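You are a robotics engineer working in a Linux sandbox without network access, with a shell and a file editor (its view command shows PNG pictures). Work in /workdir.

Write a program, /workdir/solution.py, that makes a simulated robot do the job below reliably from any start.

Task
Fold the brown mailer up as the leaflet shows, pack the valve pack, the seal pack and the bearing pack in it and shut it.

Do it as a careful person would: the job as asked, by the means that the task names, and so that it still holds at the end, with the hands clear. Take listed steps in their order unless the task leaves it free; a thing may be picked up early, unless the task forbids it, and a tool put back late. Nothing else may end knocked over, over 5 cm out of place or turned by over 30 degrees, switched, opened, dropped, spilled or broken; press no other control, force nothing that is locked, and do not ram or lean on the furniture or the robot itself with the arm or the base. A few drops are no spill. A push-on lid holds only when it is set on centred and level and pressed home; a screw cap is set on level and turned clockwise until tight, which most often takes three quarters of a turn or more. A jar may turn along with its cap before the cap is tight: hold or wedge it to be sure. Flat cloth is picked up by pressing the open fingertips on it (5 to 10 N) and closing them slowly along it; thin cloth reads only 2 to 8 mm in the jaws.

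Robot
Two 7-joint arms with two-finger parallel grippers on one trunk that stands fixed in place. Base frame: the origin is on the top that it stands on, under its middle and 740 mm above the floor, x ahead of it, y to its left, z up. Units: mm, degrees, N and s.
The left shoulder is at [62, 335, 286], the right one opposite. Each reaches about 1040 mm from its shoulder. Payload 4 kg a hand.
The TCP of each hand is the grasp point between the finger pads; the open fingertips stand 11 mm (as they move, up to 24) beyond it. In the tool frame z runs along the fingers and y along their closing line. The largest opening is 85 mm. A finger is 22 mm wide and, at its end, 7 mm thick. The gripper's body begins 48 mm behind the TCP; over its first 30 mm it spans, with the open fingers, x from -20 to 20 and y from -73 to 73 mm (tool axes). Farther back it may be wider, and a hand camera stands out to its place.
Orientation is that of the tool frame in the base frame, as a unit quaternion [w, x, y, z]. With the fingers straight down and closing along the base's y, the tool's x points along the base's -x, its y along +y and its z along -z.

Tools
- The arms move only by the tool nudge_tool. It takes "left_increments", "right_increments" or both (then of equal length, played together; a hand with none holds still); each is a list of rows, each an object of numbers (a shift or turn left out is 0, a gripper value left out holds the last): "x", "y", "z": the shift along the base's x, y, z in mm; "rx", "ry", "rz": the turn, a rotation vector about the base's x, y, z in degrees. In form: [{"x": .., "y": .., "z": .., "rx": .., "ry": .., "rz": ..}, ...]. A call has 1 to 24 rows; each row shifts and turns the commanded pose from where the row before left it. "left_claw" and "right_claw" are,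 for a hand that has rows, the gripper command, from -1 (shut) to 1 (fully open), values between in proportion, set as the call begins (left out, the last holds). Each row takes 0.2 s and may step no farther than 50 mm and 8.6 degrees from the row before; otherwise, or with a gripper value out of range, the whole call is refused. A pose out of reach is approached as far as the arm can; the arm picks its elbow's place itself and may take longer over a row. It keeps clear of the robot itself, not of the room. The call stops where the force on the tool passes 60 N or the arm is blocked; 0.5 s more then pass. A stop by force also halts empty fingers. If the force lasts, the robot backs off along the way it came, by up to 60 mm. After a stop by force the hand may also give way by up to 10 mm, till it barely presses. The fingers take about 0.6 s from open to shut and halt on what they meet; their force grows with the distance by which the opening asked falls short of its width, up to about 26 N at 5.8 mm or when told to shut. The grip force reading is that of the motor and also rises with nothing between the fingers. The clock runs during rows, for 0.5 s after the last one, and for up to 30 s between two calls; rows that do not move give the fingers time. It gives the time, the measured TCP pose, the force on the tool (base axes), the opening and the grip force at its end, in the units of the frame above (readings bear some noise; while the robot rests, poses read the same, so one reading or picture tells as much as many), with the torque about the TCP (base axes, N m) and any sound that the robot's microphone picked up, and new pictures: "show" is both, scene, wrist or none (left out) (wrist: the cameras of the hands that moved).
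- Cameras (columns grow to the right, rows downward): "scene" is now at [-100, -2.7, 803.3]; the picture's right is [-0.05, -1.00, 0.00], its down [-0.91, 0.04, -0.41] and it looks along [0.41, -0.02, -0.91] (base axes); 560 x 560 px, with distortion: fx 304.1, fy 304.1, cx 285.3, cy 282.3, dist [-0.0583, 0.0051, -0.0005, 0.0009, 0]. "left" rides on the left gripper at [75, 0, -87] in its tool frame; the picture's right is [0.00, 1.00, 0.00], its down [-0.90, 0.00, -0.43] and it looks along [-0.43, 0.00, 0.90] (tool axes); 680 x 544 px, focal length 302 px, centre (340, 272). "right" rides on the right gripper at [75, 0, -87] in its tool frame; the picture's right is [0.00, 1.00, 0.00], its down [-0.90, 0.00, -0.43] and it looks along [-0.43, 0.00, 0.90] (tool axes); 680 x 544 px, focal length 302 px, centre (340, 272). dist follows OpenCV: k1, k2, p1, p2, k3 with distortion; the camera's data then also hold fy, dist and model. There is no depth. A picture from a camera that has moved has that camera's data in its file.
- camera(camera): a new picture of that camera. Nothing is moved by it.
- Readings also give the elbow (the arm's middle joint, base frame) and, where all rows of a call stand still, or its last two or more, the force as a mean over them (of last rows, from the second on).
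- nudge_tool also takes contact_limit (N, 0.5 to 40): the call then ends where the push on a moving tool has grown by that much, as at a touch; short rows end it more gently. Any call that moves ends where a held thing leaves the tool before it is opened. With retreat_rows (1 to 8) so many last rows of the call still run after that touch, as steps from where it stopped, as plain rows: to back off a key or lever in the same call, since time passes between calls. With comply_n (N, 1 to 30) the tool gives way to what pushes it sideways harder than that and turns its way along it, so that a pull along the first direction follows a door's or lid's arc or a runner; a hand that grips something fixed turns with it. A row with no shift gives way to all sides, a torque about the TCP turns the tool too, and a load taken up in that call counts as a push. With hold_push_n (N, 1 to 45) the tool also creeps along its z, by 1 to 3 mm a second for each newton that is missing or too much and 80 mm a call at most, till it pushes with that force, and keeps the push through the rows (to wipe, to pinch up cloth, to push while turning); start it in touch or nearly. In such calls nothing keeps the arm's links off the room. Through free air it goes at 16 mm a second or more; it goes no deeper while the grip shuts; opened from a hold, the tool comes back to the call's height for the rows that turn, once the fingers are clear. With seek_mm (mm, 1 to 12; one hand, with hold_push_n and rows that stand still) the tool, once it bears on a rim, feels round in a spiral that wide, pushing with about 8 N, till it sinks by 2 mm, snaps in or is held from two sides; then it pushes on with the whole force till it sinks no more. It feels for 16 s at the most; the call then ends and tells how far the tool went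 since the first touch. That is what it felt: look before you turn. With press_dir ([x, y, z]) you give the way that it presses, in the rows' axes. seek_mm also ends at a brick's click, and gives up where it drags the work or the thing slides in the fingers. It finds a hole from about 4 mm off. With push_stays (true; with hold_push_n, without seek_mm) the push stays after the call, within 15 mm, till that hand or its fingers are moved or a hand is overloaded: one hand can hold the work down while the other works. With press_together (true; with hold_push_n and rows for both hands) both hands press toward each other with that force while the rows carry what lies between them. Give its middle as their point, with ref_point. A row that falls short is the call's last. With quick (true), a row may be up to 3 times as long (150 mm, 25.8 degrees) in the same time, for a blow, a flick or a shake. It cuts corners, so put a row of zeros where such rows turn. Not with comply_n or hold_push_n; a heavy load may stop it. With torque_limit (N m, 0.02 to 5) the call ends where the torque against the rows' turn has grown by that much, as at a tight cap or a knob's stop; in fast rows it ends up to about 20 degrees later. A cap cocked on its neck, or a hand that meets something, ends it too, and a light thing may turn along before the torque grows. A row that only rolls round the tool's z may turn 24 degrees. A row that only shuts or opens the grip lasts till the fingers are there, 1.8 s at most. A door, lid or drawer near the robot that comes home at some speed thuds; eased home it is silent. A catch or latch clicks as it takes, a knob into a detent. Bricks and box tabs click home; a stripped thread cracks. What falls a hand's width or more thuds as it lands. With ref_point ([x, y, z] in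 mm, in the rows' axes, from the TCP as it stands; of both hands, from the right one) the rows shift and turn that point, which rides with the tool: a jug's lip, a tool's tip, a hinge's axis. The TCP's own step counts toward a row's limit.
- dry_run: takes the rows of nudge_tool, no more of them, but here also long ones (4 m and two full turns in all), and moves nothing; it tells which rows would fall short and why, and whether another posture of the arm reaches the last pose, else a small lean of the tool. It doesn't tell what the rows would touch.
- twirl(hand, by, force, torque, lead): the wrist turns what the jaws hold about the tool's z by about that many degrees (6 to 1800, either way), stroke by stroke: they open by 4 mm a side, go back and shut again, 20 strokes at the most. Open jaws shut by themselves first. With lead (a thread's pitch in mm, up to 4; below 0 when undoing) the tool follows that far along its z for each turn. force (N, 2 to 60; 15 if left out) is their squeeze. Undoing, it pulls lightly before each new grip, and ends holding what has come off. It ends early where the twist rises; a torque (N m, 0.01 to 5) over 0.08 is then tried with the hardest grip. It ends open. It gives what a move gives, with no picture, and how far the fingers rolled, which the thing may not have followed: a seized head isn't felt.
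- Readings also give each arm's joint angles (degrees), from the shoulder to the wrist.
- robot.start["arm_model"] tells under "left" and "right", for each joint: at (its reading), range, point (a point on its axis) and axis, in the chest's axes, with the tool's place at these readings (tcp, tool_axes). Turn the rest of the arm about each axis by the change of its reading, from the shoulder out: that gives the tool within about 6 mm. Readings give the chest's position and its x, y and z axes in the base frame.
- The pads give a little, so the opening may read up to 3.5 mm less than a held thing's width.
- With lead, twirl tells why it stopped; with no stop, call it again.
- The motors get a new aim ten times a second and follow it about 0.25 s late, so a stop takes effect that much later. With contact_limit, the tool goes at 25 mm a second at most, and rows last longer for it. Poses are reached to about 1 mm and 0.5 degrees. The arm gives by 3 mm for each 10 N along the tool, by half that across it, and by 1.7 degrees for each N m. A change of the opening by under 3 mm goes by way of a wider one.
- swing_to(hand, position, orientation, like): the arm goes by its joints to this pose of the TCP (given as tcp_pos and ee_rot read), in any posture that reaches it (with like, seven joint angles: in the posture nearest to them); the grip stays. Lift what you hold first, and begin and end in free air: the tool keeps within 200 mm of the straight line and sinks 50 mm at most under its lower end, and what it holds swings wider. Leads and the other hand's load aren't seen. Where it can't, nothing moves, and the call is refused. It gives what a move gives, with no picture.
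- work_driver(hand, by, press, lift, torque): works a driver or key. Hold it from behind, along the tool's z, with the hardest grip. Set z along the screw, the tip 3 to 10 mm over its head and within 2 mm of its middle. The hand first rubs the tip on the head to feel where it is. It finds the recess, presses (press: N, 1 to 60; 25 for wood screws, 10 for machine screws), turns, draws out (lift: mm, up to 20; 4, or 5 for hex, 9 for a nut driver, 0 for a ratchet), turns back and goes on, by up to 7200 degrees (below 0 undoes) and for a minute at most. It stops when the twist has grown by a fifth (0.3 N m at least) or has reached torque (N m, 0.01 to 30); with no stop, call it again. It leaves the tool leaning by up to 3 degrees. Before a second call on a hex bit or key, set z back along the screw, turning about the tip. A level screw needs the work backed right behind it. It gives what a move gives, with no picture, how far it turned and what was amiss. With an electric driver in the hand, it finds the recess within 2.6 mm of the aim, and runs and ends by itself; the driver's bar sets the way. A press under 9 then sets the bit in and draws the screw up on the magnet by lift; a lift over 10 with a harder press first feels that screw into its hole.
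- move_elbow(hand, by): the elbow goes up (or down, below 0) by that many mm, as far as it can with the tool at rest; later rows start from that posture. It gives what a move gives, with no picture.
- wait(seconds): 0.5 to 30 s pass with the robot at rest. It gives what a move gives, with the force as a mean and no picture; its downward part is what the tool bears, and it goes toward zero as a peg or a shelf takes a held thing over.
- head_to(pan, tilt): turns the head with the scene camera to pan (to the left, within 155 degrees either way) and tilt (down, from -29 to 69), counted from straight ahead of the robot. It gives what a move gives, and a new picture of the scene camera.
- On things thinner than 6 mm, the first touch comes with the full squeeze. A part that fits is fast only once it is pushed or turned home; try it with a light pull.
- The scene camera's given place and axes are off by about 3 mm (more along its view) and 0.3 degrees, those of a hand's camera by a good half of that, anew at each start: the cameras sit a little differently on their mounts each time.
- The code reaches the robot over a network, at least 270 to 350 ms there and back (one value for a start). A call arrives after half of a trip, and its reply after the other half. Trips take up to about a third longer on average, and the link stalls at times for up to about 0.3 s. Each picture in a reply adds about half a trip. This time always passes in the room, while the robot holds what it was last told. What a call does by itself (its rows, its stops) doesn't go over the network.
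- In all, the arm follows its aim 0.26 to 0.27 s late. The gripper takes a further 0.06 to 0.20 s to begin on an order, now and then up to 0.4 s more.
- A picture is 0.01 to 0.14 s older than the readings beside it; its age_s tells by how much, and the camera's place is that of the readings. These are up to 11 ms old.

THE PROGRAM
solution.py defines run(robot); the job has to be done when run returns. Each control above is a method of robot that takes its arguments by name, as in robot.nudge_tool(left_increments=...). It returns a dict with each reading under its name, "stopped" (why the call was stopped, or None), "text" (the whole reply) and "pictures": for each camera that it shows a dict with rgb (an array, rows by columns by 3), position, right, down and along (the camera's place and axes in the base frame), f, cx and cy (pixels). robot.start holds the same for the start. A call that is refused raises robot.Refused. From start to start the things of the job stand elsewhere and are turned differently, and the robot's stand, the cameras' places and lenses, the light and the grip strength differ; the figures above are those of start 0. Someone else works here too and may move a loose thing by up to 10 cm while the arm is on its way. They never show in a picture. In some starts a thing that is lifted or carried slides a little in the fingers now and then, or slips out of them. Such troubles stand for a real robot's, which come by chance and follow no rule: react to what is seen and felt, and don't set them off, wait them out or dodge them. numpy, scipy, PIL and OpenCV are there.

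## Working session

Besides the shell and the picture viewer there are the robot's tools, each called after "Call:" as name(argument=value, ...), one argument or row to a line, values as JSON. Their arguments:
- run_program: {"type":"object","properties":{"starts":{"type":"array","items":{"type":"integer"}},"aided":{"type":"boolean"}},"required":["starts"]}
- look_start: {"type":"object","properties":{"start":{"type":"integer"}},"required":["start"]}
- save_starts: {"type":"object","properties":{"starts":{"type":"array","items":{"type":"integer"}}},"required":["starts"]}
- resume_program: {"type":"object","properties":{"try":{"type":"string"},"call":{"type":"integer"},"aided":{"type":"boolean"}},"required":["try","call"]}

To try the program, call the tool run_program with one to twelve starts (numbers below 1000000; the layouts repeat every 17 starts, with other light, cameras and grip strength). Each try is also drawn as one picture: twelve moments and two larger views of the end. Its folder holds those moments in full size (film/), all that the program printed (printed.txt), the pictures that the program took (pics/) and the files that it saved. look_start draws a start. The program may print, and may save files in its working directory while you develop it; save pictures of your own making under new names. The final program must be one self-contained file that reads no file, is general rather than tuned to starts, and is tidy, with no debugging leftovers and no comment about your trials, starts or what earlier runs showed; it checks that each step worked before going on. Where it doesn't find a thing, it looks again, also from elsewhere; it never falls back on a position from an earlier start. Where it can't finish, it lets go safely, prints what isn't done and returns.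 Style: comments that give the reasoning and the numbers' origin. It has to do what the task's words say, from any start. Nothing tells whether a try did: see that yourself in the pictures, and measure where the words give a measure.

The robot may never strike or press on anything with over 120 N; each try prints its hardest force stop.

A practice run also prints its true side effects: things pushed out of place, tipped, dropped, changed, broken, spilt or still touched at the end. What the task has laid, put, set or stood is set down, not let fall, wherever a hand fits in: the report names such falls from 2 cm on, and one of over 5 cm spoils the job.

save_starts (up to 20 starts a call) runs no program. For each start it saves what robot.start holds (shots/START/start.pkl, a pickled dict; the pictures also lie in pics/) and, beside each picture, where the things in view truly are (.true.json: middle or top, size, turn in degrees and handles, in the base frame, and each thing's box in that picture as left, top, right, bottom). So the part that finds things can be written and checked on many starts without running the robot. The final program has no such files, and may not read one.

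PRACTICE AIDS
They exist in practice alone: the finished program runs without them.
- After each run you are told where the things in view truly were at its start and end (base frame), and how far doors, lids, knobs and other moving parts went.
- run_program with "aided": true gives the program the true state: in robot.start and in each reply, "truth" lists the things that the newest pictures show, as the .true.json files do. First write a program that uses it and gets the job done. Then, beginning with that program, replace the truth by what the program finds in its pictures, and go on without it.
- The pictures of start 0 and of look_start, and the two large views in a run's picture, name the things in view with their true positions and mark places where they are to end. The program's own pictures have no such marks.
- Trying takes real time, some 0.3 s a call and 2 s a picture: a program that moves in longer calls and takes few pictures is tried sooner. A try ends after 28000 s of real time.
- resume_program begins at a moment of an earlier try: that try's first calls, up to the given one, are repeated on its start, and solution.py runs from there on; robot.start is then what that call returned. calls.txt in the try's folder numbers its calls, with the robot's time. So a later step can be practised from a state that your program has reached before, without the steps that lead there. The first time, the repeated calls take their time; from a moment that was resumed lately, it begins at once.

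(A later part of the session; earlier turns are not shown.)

```bash
cd /workdir; ls dev; wc -l dev/*.py
```

```text
b.sh
base0.py
base1.py
core.py
dbg.py
e1.py
e2.py
e3.py
grip.py
job.py
kin.py
lay.py
mock.py
plans.py
rect.py
rig.py
t1.py
t2.py
t3.py
t4.py
top.py
   37 dev/base0.py
   65 dev/base1.py
  326 dev/core.py
   54 dev/dbg.py
   33 dev/e1.py
   10 dev/e2.py
   11 dev/e3.py
   19 dev/grip.py
  188 dev/job.py
   42 dev/kin.py
   25 dev/lay.py
   59 dev/mock.py
  209 dev/plans.py
   21 dev/rect.py
  197 dev/rig.py
   19 dev/t1.py
    9 dev/t2.py
   16 dev/t3.py
   14 dev/t4.py
   20 dev/top.py
 1374 total
```

```bash
cd /workdir; cat dev/core.py dev/rig.py
```

```text
import collections
import functools
import itertools

import cv2
import numpy as np
from scipy.spatial.distance import cdist
from scipy.spatial.transform import Rotation

HANDS = ("left", "right")
OTHER = {"left": "right", "right": "left"}
U, V, W = np.eye(3)


# ---------------------------------------------------------------- geometry

def sin(deg):
    return np.sin(np.radians(deg))


def cos(deg):
    return np.cos(np.radians(deg))


def unit(v):
    v = np.asarray(v, float)
    return v / np.linalg.norm(v)


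def turn(axis, deg):
    """Rotation matrix about a unit axis (Rodrigues)."""
    x, y, z = axis
    k = np.array([[0, -z, y], [z, 0, -x], [-y, x, 0]], float)
    return np.eye(3) + sin(deg) * k + (1 - cos(deg)) * k @ k


def frame(z, x):
    """Tool axes with the fingers along z and the camera's side toward x."""
    z = unit(z)
    x = unit(np.asarray(x, float) - z * (z @ x))
    return np.column_stack([x, np.cross(z, x), z])


def heading(deg):
    return np.array([cos(deg), sin(deg), 0.0])


def wrap(deg):
    return (deg + 180) % 360 - 180


def between(a, b, t):
    """The pose (place, axes) at share t of the way from pose a to pose b."""
    step = Rotation.from_matrix(b[1] @ a[1].T).as_rotvec()
    return a[0] + t * (b[0] - a[0]), Rotation.from_rotvec(t * step).as_matrix() @ a[1]


def shifted(pose, shift):
    return pose[0] + shift, pose[1]


def stack(poses):
    return np.array([p[0] for p in poses]), np.array([p[1] for p in poses])


def gap(a, b):
    """Shift (mm) and turn (degrees) from pose a to pose b."""
    c = (np.trace(b[1] @ a[1].T) - 1) / 2
    return np.linalg.norm(b[0] - a[0]), np.degrees(np.arccos(np.clip(c, -1, 1)))


def refine(poses, mm, deg):
    """The same path with no step over mm or deg."""
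    out = [poses[0]]
    for a, b in zip(poses, poses[1:]):
        shift, angle = gap(a, b)
        n = int(max(1, np.ceil(shift / mm), np.ceil(angle / deg)))
        out += [between(a, b, k / n) for k in range(1, n)] + [b]
    return out


# -------------------------------------------------------------- the mailer
# Mailer frame: origin under the floor's middle, u along the floor, v toward
# the lid, w up. Outlines are those of the flat blank in mm, measured in
# rectified hand-camera pictures. The card is 3 mm thick and bends about its
# middle layer.

CARD = 3.0
HINGE_W = CARD / 2
FLOOR_U, FLOOR_V = 108.0, 66.5
WALL_U, FRONT_V, BACK_V = 105.3, 129.5, 129.2
OUTER_U, TOP_U, INNER_U = 171.7, 178.0, 239.0
LID_U, LID_V, WING_U, TUCK_V = 97.0, 259.0, 150.7, 315.5


def mirrored(half):
    return half + [(-u, v) for u, v in half[::-1]]


def make_panels():
    """name: (parent, point on the crease, axis that folds it inward, outline)."""
    panels = {
        "floor": (None, None, None, mirrored([(FLOOR_U, -FLOOR_V), (FLOOR_U, FLOOR_V)])),
        "front": ("floor", (0, -FLOOR_V), -U, mirrored(
            [(4, -120.3), (8.5, -124), (10, -FRONT_V), (WALL_U, -FRONT_V), (WALL_U, -FLOOR_V)])),
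        "back": ("floor", (0, FLOOR_V), U, mirrored([(WALL_U, FLOOR_V), (WALL_U, BACK_V)])),
        "lid": ("back", (0, BACK_V), U, mirrored([(LID_U, BACK_V), (LID_U, LID_V)])),
        "tuck": ("lid", (0, LID_V), U, mirrored(
            [(92.5, LID_V), (92.5, 298), (90, 306.5), (84, 313), (76, TUCK_V)])),
    }
    ear = [(WALL_U, 70.3), (163.5, 70.3), (167.3, 74), (167.3, 111.5), (143, 124.5), (WALL_U, 127.3)]
    tabs = [(INNER_U, 22.5), (242, 24.5), (242, 45.5), (INNER_U, 47.5)]
    inner = [(INNER_U, 60.7), (TOP_U, 63.2)]
    sides = {
        "front ear": ("front", WALL_U, [(u, -v) for u, v in ear]),
        "back ear": ("back", WALL_U, ear),
        "outer": ("floor", FLOOR_U, [(FLOOR_U, -67.5), (OUTER_U, -67.5), (OUTER_U, 67.5), (FLOOR_U, 67.5)]),
        "top": ("outer", OUTER_U, [(OUTER_U, -63.3), (TOP_U, -63.3), (TOP_U, 63.3), (OUTER_U, 63.3)]),
        "inner": ("top", TOP_U, [(u, -v) for u, v in (tabs + inner)[::-1]] + tabs + inner),
        "wing": ("lid", LID_U, [(LID_U, 131.5), (110, 135), (125, 146), (138, 162), (WING_U, 186),
                                (WING_U, 233.5), (LID_U, 251.5)]),
    }
    for s in (1, -1):
        for name, (parent, at, outline) in sides.items():
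            parent = parent if parent in panels else (parent, s)
            panels[name, s] = (parent, (s * at, 0), -s * V, [(s * u, v) for u, v in outline])
    return panels


def fill(outline, pitch):
    """Points on a flat outline and inside it, about pitch apart, in the middle layer."""
    ring = np.array(outline, np.float32)
    points = [a + (b - a) * t for a, b in zip(ring, np.roll(ring, -1, 0))
              for t in np.arange(0, 1, 1 / np.ceil(np.linalg.norm(b - a) / pitch))]
    low, high = ring.min(0), ring.max(0)
    points += [(u, v) for u in np.arange(low[0], high[0], pitch) for v in np.arange(low[1], high[1], pitch)
               if cv2.pointPolygonTest(ring, (float(u), float(v)), True) > pitch / 2]
    return np.column_stack([np.array(points), np.full(len(points), HINGE_W)])


PANELS = make_panels()
PANEL_POINTS = {name: fill(panel[3], 10) for name, panel in PANELS.items()}


class Mailer:
    """Where the mailer lies and how far each crease is folded (degrees)."""

    def __init__(self, x, y, yaw, folds=None):
        self.x, self.y, self.yaw = x, y, yaw
        self.origin = np.array([x, y, 0.0])
        self.axes = turn(W, yaw)
        self.folds = {name: 0.0 for name in PANELS} | (folds or {})
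        self.placed = {}

    def folded(self, folds):
        return Mailer(self.x, self.y, self.yaw, self.folds | folds)

    def moved(self, x, y, yaw):
        return Mailer(x, y, yaw, self.folds)

    def panel(self, name):
        """Turn and shift that take a point of the flat blank to the mailer frame."""
        if name not in self.placed:
            parent, at, axis, _ = PANELS[name]
            if parent is None:
                self.placed[name] = np.eye(3), np.zeros(3)
            else:
                axes, shift = self.panel(parent)
                fold, at = turn(axis, self.folds[name]), np.array([*at, HINGE_W])
                self.placed[name] = axes @ fold, shift + axes @ (at - fold @ at)
        return self.placed[name]

    def on(self, name, flat):
        axes, shift = self.panel(name)
        return np.asarray(flat, float) @ axes.T + shift

    def to_base(self, points):
        return np.asarray(points, float) @ self.axes.T + self.origin

    def from_base(self, points):
        return (np.asarray(points, float) - self.origin) @ self.axes

    def place(self, pose):
        """A pose of the mailer frame in the base frame."""
        return self.to_base(pose[0]), self.axes @ pose[1]

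    def points(self, without=()):
        return np.vstack([self.on(n, p) for n, p in PANEL_POINTS.items() if n not in without])


# ---------------------------------------------------------------- the robot

PAD_X, PAD_T = 11.0, 7.0


def reach(opening):
    """How far the fingertips stand beyond the TCP: the pads ride on a 57.5 mm link."""
    return np.sqrt(57.5 ** 2 - (opening / 2 - 5.5) ** 2) - 33.3


TIP = reach(0)


@functools.lru_cache
def hand_boxes(opening):
    """The hand as boxes (middles, half sizes) in the tool frame, measured in pictures of it."""
    y, z, out = opening / 2, reach(opening), opening / 85
    boxes = [(-20, 20, -42, 42, -104, -48), (-38, 38, -38, 38, -160, -103), (-57, -30, -20, 20, -121, -83),
             (62, 101, -22, 22, -117, -80), (35, 85, -46, 46, -175, -135), (35, 70, -8, 8, -128, -100)]
    for x, y0, y1, z0, z1 in [(PAD_X, y, y + PAD_T, z - 37, z), (PAD_X, y, y + 13, z - 40, z - 6),
                              (14, y, y + 22, z - 44, z - 25), (15, y, y + 33, z - 58, z - 42),
                              (20, y * 0.6, 48 + 28 * out, z - 76, z - 58),
                              (20, 0, 64 + 10 * out, -78 - 15 * out, z - 76)]:
        boxes += [(-x, x, y0, y1, z0, z1), (-x, x, -y1, -y0, z0, z1)]
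    boxes = np.array(boxes, float)
    return (boxes[:, ::2] + boxes[:, 1::2]) / 2, (boxes[:, 1::2] - boxes[:, ::2]) / 2


CORNERS = np.array(list(itertools.product((-1, 1), repeat=3)), float)


def hand_corners(pose, opening):
    middles, halves = hand_boxes(opening)
    return (middles[:, None] + halves[:, None] * CORNERS).reshape(-1, 3) @ pose[1].T + pose[0]


def near_hand(pose, points):
    local = (points - pose[0]) @ pose[1]
    return local[(np.abs(local - (20, 0, -75)) < (105, 100, 125)).all(1)]


def hand_gap(pose, opening, points):
    """Least distance from the hand to the points, up to 25."""
    middles, halves = hand_boxes(opening)
    beyond = np.abs(near_hand(pose, points)[:, None] - middles) - halves
    return (np.linalg.norm(np.maximum(beyond, 0), axis=2) + np.minimum(beyond.max(2), 0)).min(initial=25.0)


def hand_overlap(pose, opening, points, way):
    """How far the hand has to go along a way to be clear of the points that are in it or just ahead."""
    middles, halves = hand_boxes(opening)
    way = -way @ pose[1] + 1e-9
    offset = middles - near_hand(pose, points)[:, None]
    enter = ((offset - halves * np.sign(way)) / way).max(2)
    leave = ((offset + halves * np.sign(way)) / way).min(2)
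    return leave[enter < np.minimum(leave, 20)].max(initial=0.0)


class Arm:
    """One arm as a shoulder, elbow and wrist with the elbow kept up; good to a few degrees.

    Its methods take one pose or arrays of them."""

    def __init__(self, start, hand):
        model = start["arm_model"][hand]
        chest, origin = np.array(start["chest axes"]).T, np.array(start["chest position"])
        point = np.array(model["point"]) @ chest.T + origin
        self.shoulder = np.array([*point[0, :2], point[1, 2]])
        self.upper = np.linalg.norm(point[3] - point[1])
        self.fore = np.linalg.norm(point[5] - point[3])
        self.tool = np.linalg.norm(np.array(model["tcp"]) - model["point"][5])
        self.limits = np.array(model["range"], float)
        # The two arms are mirror images, so their roll joints count opposite ways.
        sense = np.sign(model["axis"][0][2])
        self.signs = np.array([sense, 1, -sense, 1, -sense, 1, -sense])

    def joints(self, pose):
        """Joint angles for a TCP pose; out of reach, those of the straight arm."""
        place, axes = pose
        way = place - self.tool * axes[..., 2] - self.shoulder
        far = np.linalg.norm(way, axis=-1)
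        bend = np.arccos(np.clip((far ** 2 - self.upper ** 2 - self.fore ** 2) / (2 * self.upper * self.fore), -1, 1))
        swing = np.arctan2(way[..., 1], way[..., 0])
        lean = np.arccos(way[..., 2] / far) - np.arctan2(self.fore * np.sin(bend), self.upper + self.fore * np.cos(bend))
        x, y, z = np.moveaxis(axes, -2, 0)
        s, c, sf, cf = (f(a)[..., None] for a in (swing, lean + bend) for f in (np.sin, np.cos))
        under, across, along = cf * (c * x + s * y) - sf * z, c * y - s * x, sf * (c * x + s * y) + cf * z
        return self.signs * np.degrees(np.stack(
            [swing, lean, 0 * lean, bend, np.arctan2(across[..., 2], under[..., 2]),
             np.arccos(np.clip(along[..., 2], -1, 1)), np.arctan2(-along[..., 1], along[..., 0])], -1))

    def pose(self, joints):
        q = joints * self.signs
        upper = turn(W, q[0]) @ turn(V, q[1])
        fore = upper @ turn(V, q[3])
        axes = fore @ turn(W, q[4]) @ turn(V, q[5]) @ turn(W, q[6] + 180)
        return self.shoulder + self.upper * upper[:, 2] + self.fore * fore[:, 2] + self.tool * axes[:, 2], axes

    def slack(self, q):
        """Way left to the nearest joint limit or to a straight elbow or wrist, roughly in mm at the hand."""
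        limits = np.minimum(q - self.limits[:, 0], self.limits[:, 1] - q) * (3, 3, 3, 5, 3, 3, 1.5)
        slack = np.minimum(limits.min(-1), np.minimum(2 * (q[..., 3] - 25), 3 * (q[..., 5] - 8)))
        # Along a path, a roll joint that jumps by half a turn has run through its end stop.
        if q.ndim > 1:
            slack[..., 1:][np.abs(np.diff(q, axis=-2)).max(-1) > 150] = -100
        return slack

    def balls(self, pose, q, opening):
        """The whole arm as balls (x, y, z, radius), from its foot to the fingers."""
        place, axes = pose
        swing, lean = q[..., 0] * self.signs[0], q[..., 1]
        elbow = self.shoulder + self.upper * np.stack([sin(lean) * cos(swing), sin(lean) * sin(swing), cos(lean)], -1)
        chain = [self.shoulder * (1, 1, 0.1) + 0 * place, self.shoulder + 0 * place, elbow,
                 place - self.tool * axes[..., 2], place - 150 * axes[..., 2]]
        links = [a + (b - a) * k / n for a, b, n in zip(chain, chain[1:], (5, 8, 7, 5)) for k in range(n)]
        y, z = opening / 2, reach(opening)
        hand = np.array([(0, 0, -150, 42), (0, 0, -120, 42), (0, 0, -75, 32), (-44, 0, -102, 26),
                         (82, 0, -98, 28), (60, 24, -155, 30), (60, -24, -155, 30)]
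                        + [(0, s * a, b, r) for s in (1, -1) for a, b, r in
                           [(48 + y / 4, -68, 24), (y + 16, z - 52, 21), (y + 6, z - 26, 14), (y + 4, z - 8, 13)]])
        middles = np.concatenate([np.stack(links, -2), hand[:, :3] @ np.swapaxes(axes, -1, -2) + place[..., None, :]], -2)
        # The links are 46 mm round; the shoulder's and elbow's housings stand out farther.
        radii = np.array([65 if k in (5, 13) else 46 for k in range(len(links))] + list(hand[:, 3]))
        return np.concatenate([middles, radii[:, None] + 0 * middles[..., :1]], -1)


def ball_gap(a, b):
    a, b = a.reshape(-1, 4), b.reshape(-1, 4)
    return (cdist(a[:, :3], b[:, :3]) - a[:, 3:] - b[:, 3]).min()


def post_gap(points):
    """Distance to the head's post: a foot 50 mm round the origin and a rod that leans back."""
    x, y, z = np.moveaxis(points, -1, 0)
    foot = np.sqrt((x - 10) ** 2 + y ** 2 + np.maximum(z - 90, 0) ** 2) - 50
    return np.minimum(foot, np.hypot(x + 15 + z / 12, y) - 28)


class Trouble(Exception):
    """A step did not work and cannot be put right."""


class Rig:
    """Both arms: keeps their commanded poses, plays paths and plans free moves."""

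    def __init__(self, robot):
        self.robot, self.reply = robot, robot.start
        self.arms = {h: Arm(robot.start, h) for h in HANDS}
        self.aim = {h: self.pose(h) for h in HANDS}
        self.opening = {h: 85.0 for h in HANDS}
        self.obstacles = [post_gap]
        self.pressing = set()

    # -- readings

    def pose(self, hand):
        w, x, y, z = self.reply[hand + "_ee_rot"]
        return np.array(self.reply[hand + "_tcp_pos"], float), Rotation.from_quat([x, y, z, w]).as_matrix()

    def point(self, hand, part):
        place, axes = self.pose(hand)
        return place + axes @ np.asarray(part, float)

    def force(self, hand):
        return np.array(self.reply[hand + "_contact_force"], float)

    def width(self, hand):
        return self.reply[hand + "_gripper_width"]

    def picture(self, camera):
        return self.robot.camera(camera=camera)["pictures"][camera]

    # -- plain moves

    def play(self, paths, grip=None, step=45.0, swivel=8.0, rest=0, **options):
        """Run the hands through their poses side by side. True if something stopped them."""
        hands = list(paths)
        rows, at = {h: [] for h in hands}, {h: self.aim[h] for h in hands}
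        for k in range(max(map(len, paths.values()))):
            goal = {h: paths[h][min(k, len(paths[h]) - 1)] for h in hands}
            n = int(max(1, *np.ceil([np.divide(gap(at[h], goal[h]), (step, swivel)).max() - 1e-6 for h in hands])))
            for h in hands:
                spin = Rotation.from_matrix(goal[h][1] @ at[h][1].T).as_rotvec(degrees=True)
                values = np.concatenate([goal[h][0] - at[h][0], spin]) / n
                rows[h] += [dict(zip(("x", "y", "z", "rx", "ry", "rz"), values.tolist()))] * n
            at = goal
        for h in hands:
            rows[h] += [{"x": 0.0}] * rest
        self.opening.update(grip or {})
        self.pressing -= set(hands)
        claws = {h + "_claw": float(np.clip(mm / 42.5 - 1, -1, 1)) for h, mm in (grip or {}).items()}
        for k in range(0, len(rows[hands[0]]), 24):
            self.reply = self.robot.nudge_tool(
                **{h + "_increments": rows[h][k:k + 24] for h in hands}, **claws, **options)
            if self.reply["stopped"] or "out of reach" in self.reply["text"]:
                self.aim.update({h: self.pose(h) for h in hands})
                return True
        self.aim.update(at)
        return False

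    def move(self, hand, poses, grip=None, **options):
        return self.play({hand: poses}, None if grip is None else {hand: grip}, **options)

    def press(self, hand, newtons):
        """Press straight down, and keep pressing while the other hand works."""
        self.move(hand, [self.aim[hand]], rest=4, hold_push_n=newtons, push_stays=True, press_dir=[0, 0, -1])
        self.aim[hand] = self.pose(hand)
        self.pressing.add(hand)

    def swing(self, hand, pose):
        """Go by the joints to the elbow-up posture that the plans assume."""
        x, y, z, w = Rotation.from_matrix(pose[1]).as_quat().tolist()
        self.reply = self.robot.swing_to(hand=hand, position=pose[0].tolist(), orientation=[w, x, y, z],
                                         like=self.arms[hand].joints(pose).tolist())
        self.aim[hand] = self.pose(hand) if self.reply["stopped"] else pose

    # -- planning

    def survey(self, hand, path, opening):
        """Room (mm) to the joint limits and the fixed things at each pose of a stacked path, and the arm's balls."""
        arm = self.arms[hand]
        q = arm.joints(path)
        room, balls = arm.slack(q), arm.balls(path, q, opening)
        for obstacle in self.obstacles:
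            room = np.minimum(room, (obstacle(balls[..., 6:, :3]) - balls[..., 6:, 3]).min(-1))
        # The hand and its camera against the arm's own foot and shoulder.
        own = balls[..., 20:, :3] - arm.shoulder
        own[..., 2] = np.maximum(own[..., 2], 0)
        return np.minimum(room, (np.linalg.norm(own, axis=-1) - balls[..., 20:, 3] - 55).min(-1)), balls

    def margins(self, hand, pose, opening, other, cloud):
        """Room for the arm, and its gaps to the other arm, the cloud and the table."""
        room, balls = self.survey(hand, pose, opening)
        return np.array([room, ball_gap(balls, other), hand_gap(pose, opening, cloud), hand_corners(pose, opening)[:, 2].min()])

    def keeps(self, hand, path, opening, other, cloud, least):
        """Whether no pose of the path has less than these margins."""
        room, balls = self.survey(hand, stack(path), opening)
        least = np.broadcast_to(least, (len(path), 4))
        return (room >= least[:, 0]).all() and all(
            hand_gap(pose, opening, cloud) >= low[2] and hand_corners(pose, opening)[:, 2].min() >= low[3]
            and ball_gap(arm, other) >= low[1] for pose, arm, low in zip(path, balls, least))

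    def free_path(self, hand, start, goal, other, cloud, opening):
        """A way out and up, across by the joints and down that clears the card, the room and the other arm."""
        arm, wanted = self.arms[hand], (10, 15, 15, 35)
        # The two ends are given; near them nothing may come much closer than there.
        least = [np.minimum(wanted, self.margins(hand, end, opening, other, cloud) - 2.5) for end in (start, goal)]

        def way_out(pose, height, least):
            back = -pose[1][:, 2]
            sideways = [far * heading(a) + up * far * back for far in (60, 120, 180) for up in (0, 0.6) for a in range(0, 360, 45)]
            for shift in (0, 60 * back, 140 * back, *sideways):
                out = shifted(pose, shift)
                path = refine([pose, out, shifted(out, max(0, height - out[0][2]) * W)], 15, 8)
                if self.keeps(hand, path, opening, other, cloud, least):
                    return path

        for height in (0, 120, 200, 290, 360):
            ends = [way_out(end, height, low) for end, low in zip((start, goal), least)]
            if None in ends:
                continue
            a, b = (arm.joints(end[-1]) for end in ends)
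            across = refine([arm.pose(a + t * (b - a)) for t in np.linspace(0, 1, 9 + int(np.abs(b - a).max() / 6))], 20, 8)
            near = [np.array([[gap(p, end)[0] < 45] for p in across]) for end in (start, goal)]
            allowed = np.minimum(*(np.where(n, low, wanted) for n, low in zip(near, least)))
            allowed[:, 0] = min(least[0][0], least[1][0])
            if self.keeps(hand, across, opening, other, cloud, allowed):
                return thin(ends[0] + across + ends[1][::-1])

    def route(self, goals, cloud, grip):
        """Moves that bring one hand or both through free air to their goals; None if there are none."""
        wide = {h: max(self.opening[h], grip.get(h, 0)) for h in HANDS}
        balls = lambda h, path: self.survey(h, stack(path), wide[h])[1]
        for legs in self.orders(goals):
            at, paths = dict(self.aim), []
            for h, goal in legs:
                path = self.free_path(h, at[h], goal, balls(OTHER[h], [at[OTHER[h]]]), cloud, wide[h])
                if path is None:
                    break
                at[h] = goal
                paths.append((h, path))
            else:
                break
        else:
            return None
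        moves = []
        while paths:
            (a, one), *paths = paths
            moves.append({a: one[1:]})
            if paths and paths[0][0] != a:
                b, two = paths[0]
                first, second = balls(a, one), balls(b, two)
                # Start the second arm as early as it stays clear of the first.
                for wait in range(0, len(one), 2):
                    if all(ball_gap(first[min(k, len(one) - 1)], second[min(k - wait, len(two) - 1)]) > 15
                           for k in range(wait + 1, len(one) + 1)):
                        moves[-1][b] = (two[:1] * wait + two)[1:]
                        del paths[0]
                        break
        return moves

    def follow(self, moves, grip):
        for paths in moves:
            if self.play(paths, {h: mm for h, mm in grip.items() if h in paths}):
                raise Trouble("an arm was stopped on its way")
            # In free air the reading is the truth: the next rows then make up for what the arm is off by.
            self.aim.update({h: self.pose(h) for h in paths})

    def orders(self, goals):
        """Orders in which the hands can go: directly, or with one of them drawn back first."""
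        yield from itertools.permutations(goals.items())
        for h in HANDS:
            if h not in self.pressing or h in goals:
                rest = [(o, pose) for o, pose in goals.items() if o != h]
                yield [(h, self.parked(h)), *rest, *([(h, goals[h])] if h in goals else [])]

    def parked(self, hand):
        """High up, a hand's length in front of its own shoulder and a little inward."""
        side = np.sign(self.arms[hand].shoulder[1])
        return self.arms[hand].shoulder * (1, 1, 0) + (260, -60 * side, 330), frame(-W, U)


def thin(path):
    """Drop poses from a fine path so that the rest are about one full row apart."""
    out, last = [path[0]], 0
    for k in range(1, len(path) - 1):
        shift, angle = gap(out[-1], path[k + 1])
        detour = sum(gap(a, b)[0] for a, b in zip(path[last:k + 1], path[last + 1:])) - shift
        if shift > 45 or angle > 8 or detour > 3:
            out.append(path[k])
            last = k
    return out + [path[-1]]
```

```bash
cd /workdir; cat dev/plans.py
```

```text
# ------------------------------------------------------------------- plans
# Each way of doing a step is a Plan: hand poses in the mailer frame. A step
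# offers many, with different leans and rolls of the hand, so that one of them
# suits an arm wherever the mailer lies.

Plan = collections.namedtuple("Plan", "poses opening cost push", defaults=(0, 0, None))

CAMERAS = (-V, V, U, -U)
GRIP_JAWS = 30.0
END = np.array([0, 0, TIP])
# The shut fingers end 22 by 15 mm; 6 mm farther up they are 26 mm thick.
FINGERTIP = np.array([(x, s * y, z) for y, z in ((7.5, 0), (13, -6)) for x in (-PAD_X, PAD_X) for s in (1, -1)])


def lean(out=0, back=0, camera=-V):
    """Tool axes of a hand that points down, its body leaning toward +u (out) and +v (back)."""
    return turn(U, -back) @ turn(V, out) @ frame(-W, camera)


def put(point, axes, part=END):
    """The TCP pose that puts a part of the tool on a point."""
    return np.asarray(point, float) - axes @ part, axes


def standing(point, axes):
    """The shut fingers with their lowest corner at the point's height."""
    return put(np.asarray(point, float) - (FINGERTIP @ axes.T)[:, 2].min() * W, axes)


def against(box, panel, flat, axes):
    """The shut hand laid on a panel's outer face, its tip at that point of the blank or as near as it gets."""
    normal = -box.panel(panel)[0][:, 2]
    pose = put(box.on(panel, (*flat, 0)) + (FINGERTIP @ axes.T @ -normal).max() * normal, axes)
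    face = box.on(panel, PANEL_POINTS[panel]) + HINGE_W * normal
    return shifted(pose, hand_overlap(pose, 0, face, normal) * normal)


def fingers_first(pose, box, panel, within=38):
    """Whether the fingertips, and not the hand's body, bear on the panel."""
    axes, shift = box.panel(panel)
    return (shift - pose[0] - pose[1] @ END) @ axes[:, 2] < within


def backed_off(pose, cloud, way, margin, opening=0):
    """The pose shifted along a way till it is clear of the cloud."""
    while hand_gap(pose, opening, cloud) < margin:
        pose = shifted(pose, 8 * way)
    return pose


def clears(poses, opening, clouds, margin=3.0):
    return all(hand_gap(p, opening, c) > margin for p, c in zip(poses, clouds))


def above_table(poses, opening, least=7.0):
    return all(hand_corners(p, opening)[:, 2].min() > least for p in poses)


def prising(box, panel, edge, push, axes, bite, bent):
    """A flat panel prised up by its 3 mm edge to 100 degrees, from where it springs back to about 50.

    The first pose just touches the edge. The finger is then aimed a bite into
    it (the arm gives, 1.8 N a mm across the tool and 3.3 along it), so that
    friction carries the edge along the arc that bent(angle) gives."""
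    corners = FINGERTIP[:4] @ axes.T
    lead = corners @ (push - 3 * W)
    part = END + FINGERTIP[:4][lead > lead.max() - 0.5].mean(0)
    edge = np.array([*edge, 0.0])
    poses = [put(edge + W, axes, part), put(edge - 0.5 * push - 0.5 * W, axes, part)]
    poses += [put(edge + bite * push - 0.5 * W, axes, part)] * 2
    for angle in (2.5, 6, 11, 18, 26, 35, 45, 56, 67, 78, 89, 100):
        point = box.folded(bent(angle)).on(panel, edge + bite * (1 - angle / 250) * push)
        poses.append(put(point - 0.5 * W, axes, part))
    return poses + [shifted(poses[-1], 14 * W - 22 * push)]


def holds(states, places):
    """Ways to press the floor on the table that stay clear of the card in all these states."""
    cloud = np.vstack([state.points(without=["floor"]) for state in states])
    cloud = cloud[cloud[:, 2] > 6]
    plans = []
    for place, (out, back), camera in itertools.product(
            places, [(0, 0), (12, 0), (-12, 0), (0, 12), (0, -12), (22, 0), (-22, 0), (0, 22), (0, -22), (0, -36)], CAMERAS):
        pose = standing((*place, CARD), lean(out, back, camera))
        if clears([pose, shifted(pose, 12 * W)], 0, [cloud] * 2, 2):
            plans.append(Plan([pose], 0, np.hypot(*np.subtract(place, places[0])) / 50 + np.hypot(out, back) / 6))
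    return plans


def front_lifts(box):
    """The front wall prised up beside its thumb notch."""
    return [Plan(prising(box, "front", (u, -FRONT_V), V, lean(out, 0, camera), 8, lambda a: {"front": a}),
                 0, abs(u) / 20 + abs(out) / 6 + 5 * abs(camera[0]), V)
            for u, out, camera in itertools.product((30, -30, 70, -70), (0, 15, -15, 28, -28), (-V, U, -U))]


def front_grips(box, angles):
    """The front wall held between the pads, 35 mm deep, as it leans now and then at these angles."""
    plans = []
    angles = (box.folds["front"], *angles)
    states = [box.folded({"front": a}) for a in angles]
    clouds = [state.points(without=["front", "floor"]) for state in states]
    for u, out, camera in itertools.product((35, -35, 60, -60), (0, 15, -15, 30, -30), (U, -U)):
        poses = [put(state.on("front", (u, -FLOOR_V - 30, HINGE_W)), turn(U, 90 - a) @ lean(out, 0, camera))
                 for state, a in zip(states, angles)]
        if clears(poses, 0, clouds) and above_table(poses[:1], GRIP_JAWS, 3):
            plans.append(Plan(poses, GRIP_JAWS, abs(u) / 20 + abs(out) / 6))
    return plans


def lid_lifts(box):
    """The lid prised up at the root of a wing, with the narrow side of the hand to the tuck flap."""
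    plans = []
    for s, out, camera in itertools.product((1, -1), (0, 5), (U, -U)):
        poses = prising(box, "lid", (113 * s, 249.8), -V, lean(s * out, 0, camera), 5.5, lambda a: {"lid": a})
        plans.append(Plan(poses, 0, out / 2, -V))
    return plans


def back_pushes(box):
    """The finger stands the lid up, slides down it till the back wall's crease is the one that gives, and overfolds that."""
    stations = [("tuck", 0, box.folds["lid"] - 14, 160, 0), ("tuck", 0, 58, 156, 0.2), ("tuck", 0, 74, 146, 0.6),
                ("lid", 0, 90, 116, 1), ("lid", 0, 92, 60, 1), ("lid", 0, 94, 23, 1), ("lid", 10, 86, 22, 1),
                ("lid", 22, 76, 17, 1), ("lid", 36, 62, 9, 1), ("back", 54, 40, -5, 1),
                *(("back", a, 92 - a, -15, 1) for a in (70, 86, 102, 118, 134, 110, 88))]
    states = [box.folded({"back": a, "lid": b}) for _, a, b, _, _ in stations]
    resting = np.vstack([box.folded({"back": 76, "lid": a}).points() for a in (-10, 0, 10)])
    plans = []
    for u, out, back, camera in itertools.product((0, 50, -50), (0, 14, -14, 28, -28), (24, 36), CAMERAS):
        poses = [against(state, panel, (u, BACK_V + r), lean(out, back * share, camera))
                 for state, (panel, _, _, r, share) in zip(states, stations)]
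        if fingers_first(poses[5], states[5], "lid", 16):
            poses.append(backed_off(poses[-1], resting, unit((0, 1, 0.5)), 8))
            plans.append(Plan(poses, 0, abs(out) / 6 + abs(u) / 25 + 3 * abs(camera[0])))
    return plans


def ear_sweeps(box, name, s):
    """An ear swept to 150 degrees, from where it springs back to about 80.

    The finger starts at the ear's end, clear of the lid's wing, and ends low
    down, where it has little leverage on the wall."""
    ear, k = (name, s), (1 if name == "back ear" else -1)
    angles = np.array([box.folds[ear] - 9, *range(10, 151, 20), 120, 90, 66])
    states = [box.folded({ear: a}) for a in angles]
    places = np.column_stack([s * (WALL_U + np.interp(angles, (0, 60), (56, 46))),
                              k * (FLOOR_V + np.interp(angles, (20, 110), (34, 22)))])
    clouds = [state.points(without=[ear]) for state in states]
    plans = []
    for out, back, camera in itertools.product((0, 15, 30, 45), (0, -14, -25, 12), CAMERAS):
        poses = []
        for state, place, cloud in zip(states, places, clouds):
            poses.append(against(state, ear, place, lean(s * out, back, camera)))
            if hand_gap(poses[-1], 0, cloud) < 1 or not fingers_first(poses[-1], state, ear):
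                break
        else:
            if above_table(poses, 0):
                plans.append(Plan(poses, 0, abs(out - 15) / 10 + abs(back) / 8))
    return plans


def side_folds(s, outer, roll):
    """The two creases beside the wall's top lie 6 mm apart and share the roll evenly."""
    return {("outer", s): outer, ("top", s): roll / 2, ("inner", s): roll / 2}


def side_lifts(box, s):
    """The inner wall prised up between its tabs; then the finger gets behind it, slides down and stands the outer wall up."""
    stations = [("inner", 0, 34, TOP_U + 44, 15), ("inner", 0, 62, TOP_U + 40, 20), ("inner", 0, 88, TOP_U + 30, 22),
                ("inner", 0, 92, TOP_U + 14, 22), ("inner", 12, 84, TOP_U + 13, 24), ("inner", 26, 70, TOP_U + 8, 28),
                *(("outer", a, 50, FLOOR_U + r, 32) for a, r in ((44, 60), (60, 54), (76, 50), (92, 50), (65, 54), (38, 62)))]
    plans = []
    for back, camera in itertools.product((0, -12, -24, 12, 24), CAMERAS):
        poses = prising(box, ("inner", s), (s * INNER_U, 0), -s * U, lean(0, back, camera), 6, lambda a: side_folds(s, 0, a))
        poses.append(put((s * (INNER_U + 6), 0, 70), lean(s * 12, back, camera)))
        sound = True
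        for panel, a, b, u, out in stations:
            state = box.folded(side_folds(s, a, b))
            poses.append(against(state, (panel, s), (s * u, 0), lean(s * out, back, camera)))
            sound = sound and clears(poses[-1:], 0, [state.points(without=[("outer", s), ("top", s), ("inner", s)])])
        if sound and above_table(poses[17:], 0, 3):
            plans.append(Plan(poses, 0, abs(back) / 6 + 2 * abs(camera[1]), -s * U))
    return plans


ROLL_JAWS = 44.0


def rolls(box, s):
    """An inner wall rolled over: the upper finger bends it in, then the jaws come down over both walls."""
    tips = np.array([0, 0, reach(ROLL_JAWS)])
    plans = []
    for back, camera in itertools.product((0, -8, -16, 8, 16), (-V, V)):
        def astride(half, tilt):
            """Both fingertips on a V of this half angle, whose middle line leans outward by tilt."""
            leg = (ROLL_JAWS / 2 - 3.15 - HINGE_W * cos(half)) / sin(half)
            top = np.array([s * (FLOOR_U - 3.15 * cos(tilt)), 0, 65.2 + 3.15 * sin(tilt)])
            point = top + (leg * cos(half) - HINGE_W * sin(half)) * lean(s * tilt)[:, 2]
            return put(point - 8 * V, turn(V, s * tilt) @ lean(0, back, camera), tips)

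        start = astride(45, 45)
        poses = [shifted(start, (s * u, 0, w)) for u, w in ((117, 23), (82, 28), (52, 31), (34, 28), (20, 21), (8, 11))]
        poses += [astride(a, a) for a in (45, 38, 32, 27, 23, 20)] + [astride(20, tilt) for tilt in (13, 6, 0)]
        lid = box.points(without=[n for n in PANELS if n not in ("lid", "tuck", ("wing", s))])
        if clears(poses, ROLL_JAWS, [lid] * len(poses)) and above_table(poses, ROLL_JAWS):
            plans.append(Plan(poses, ROLL_JAWS, abs(back) / 4))
    return plans
```

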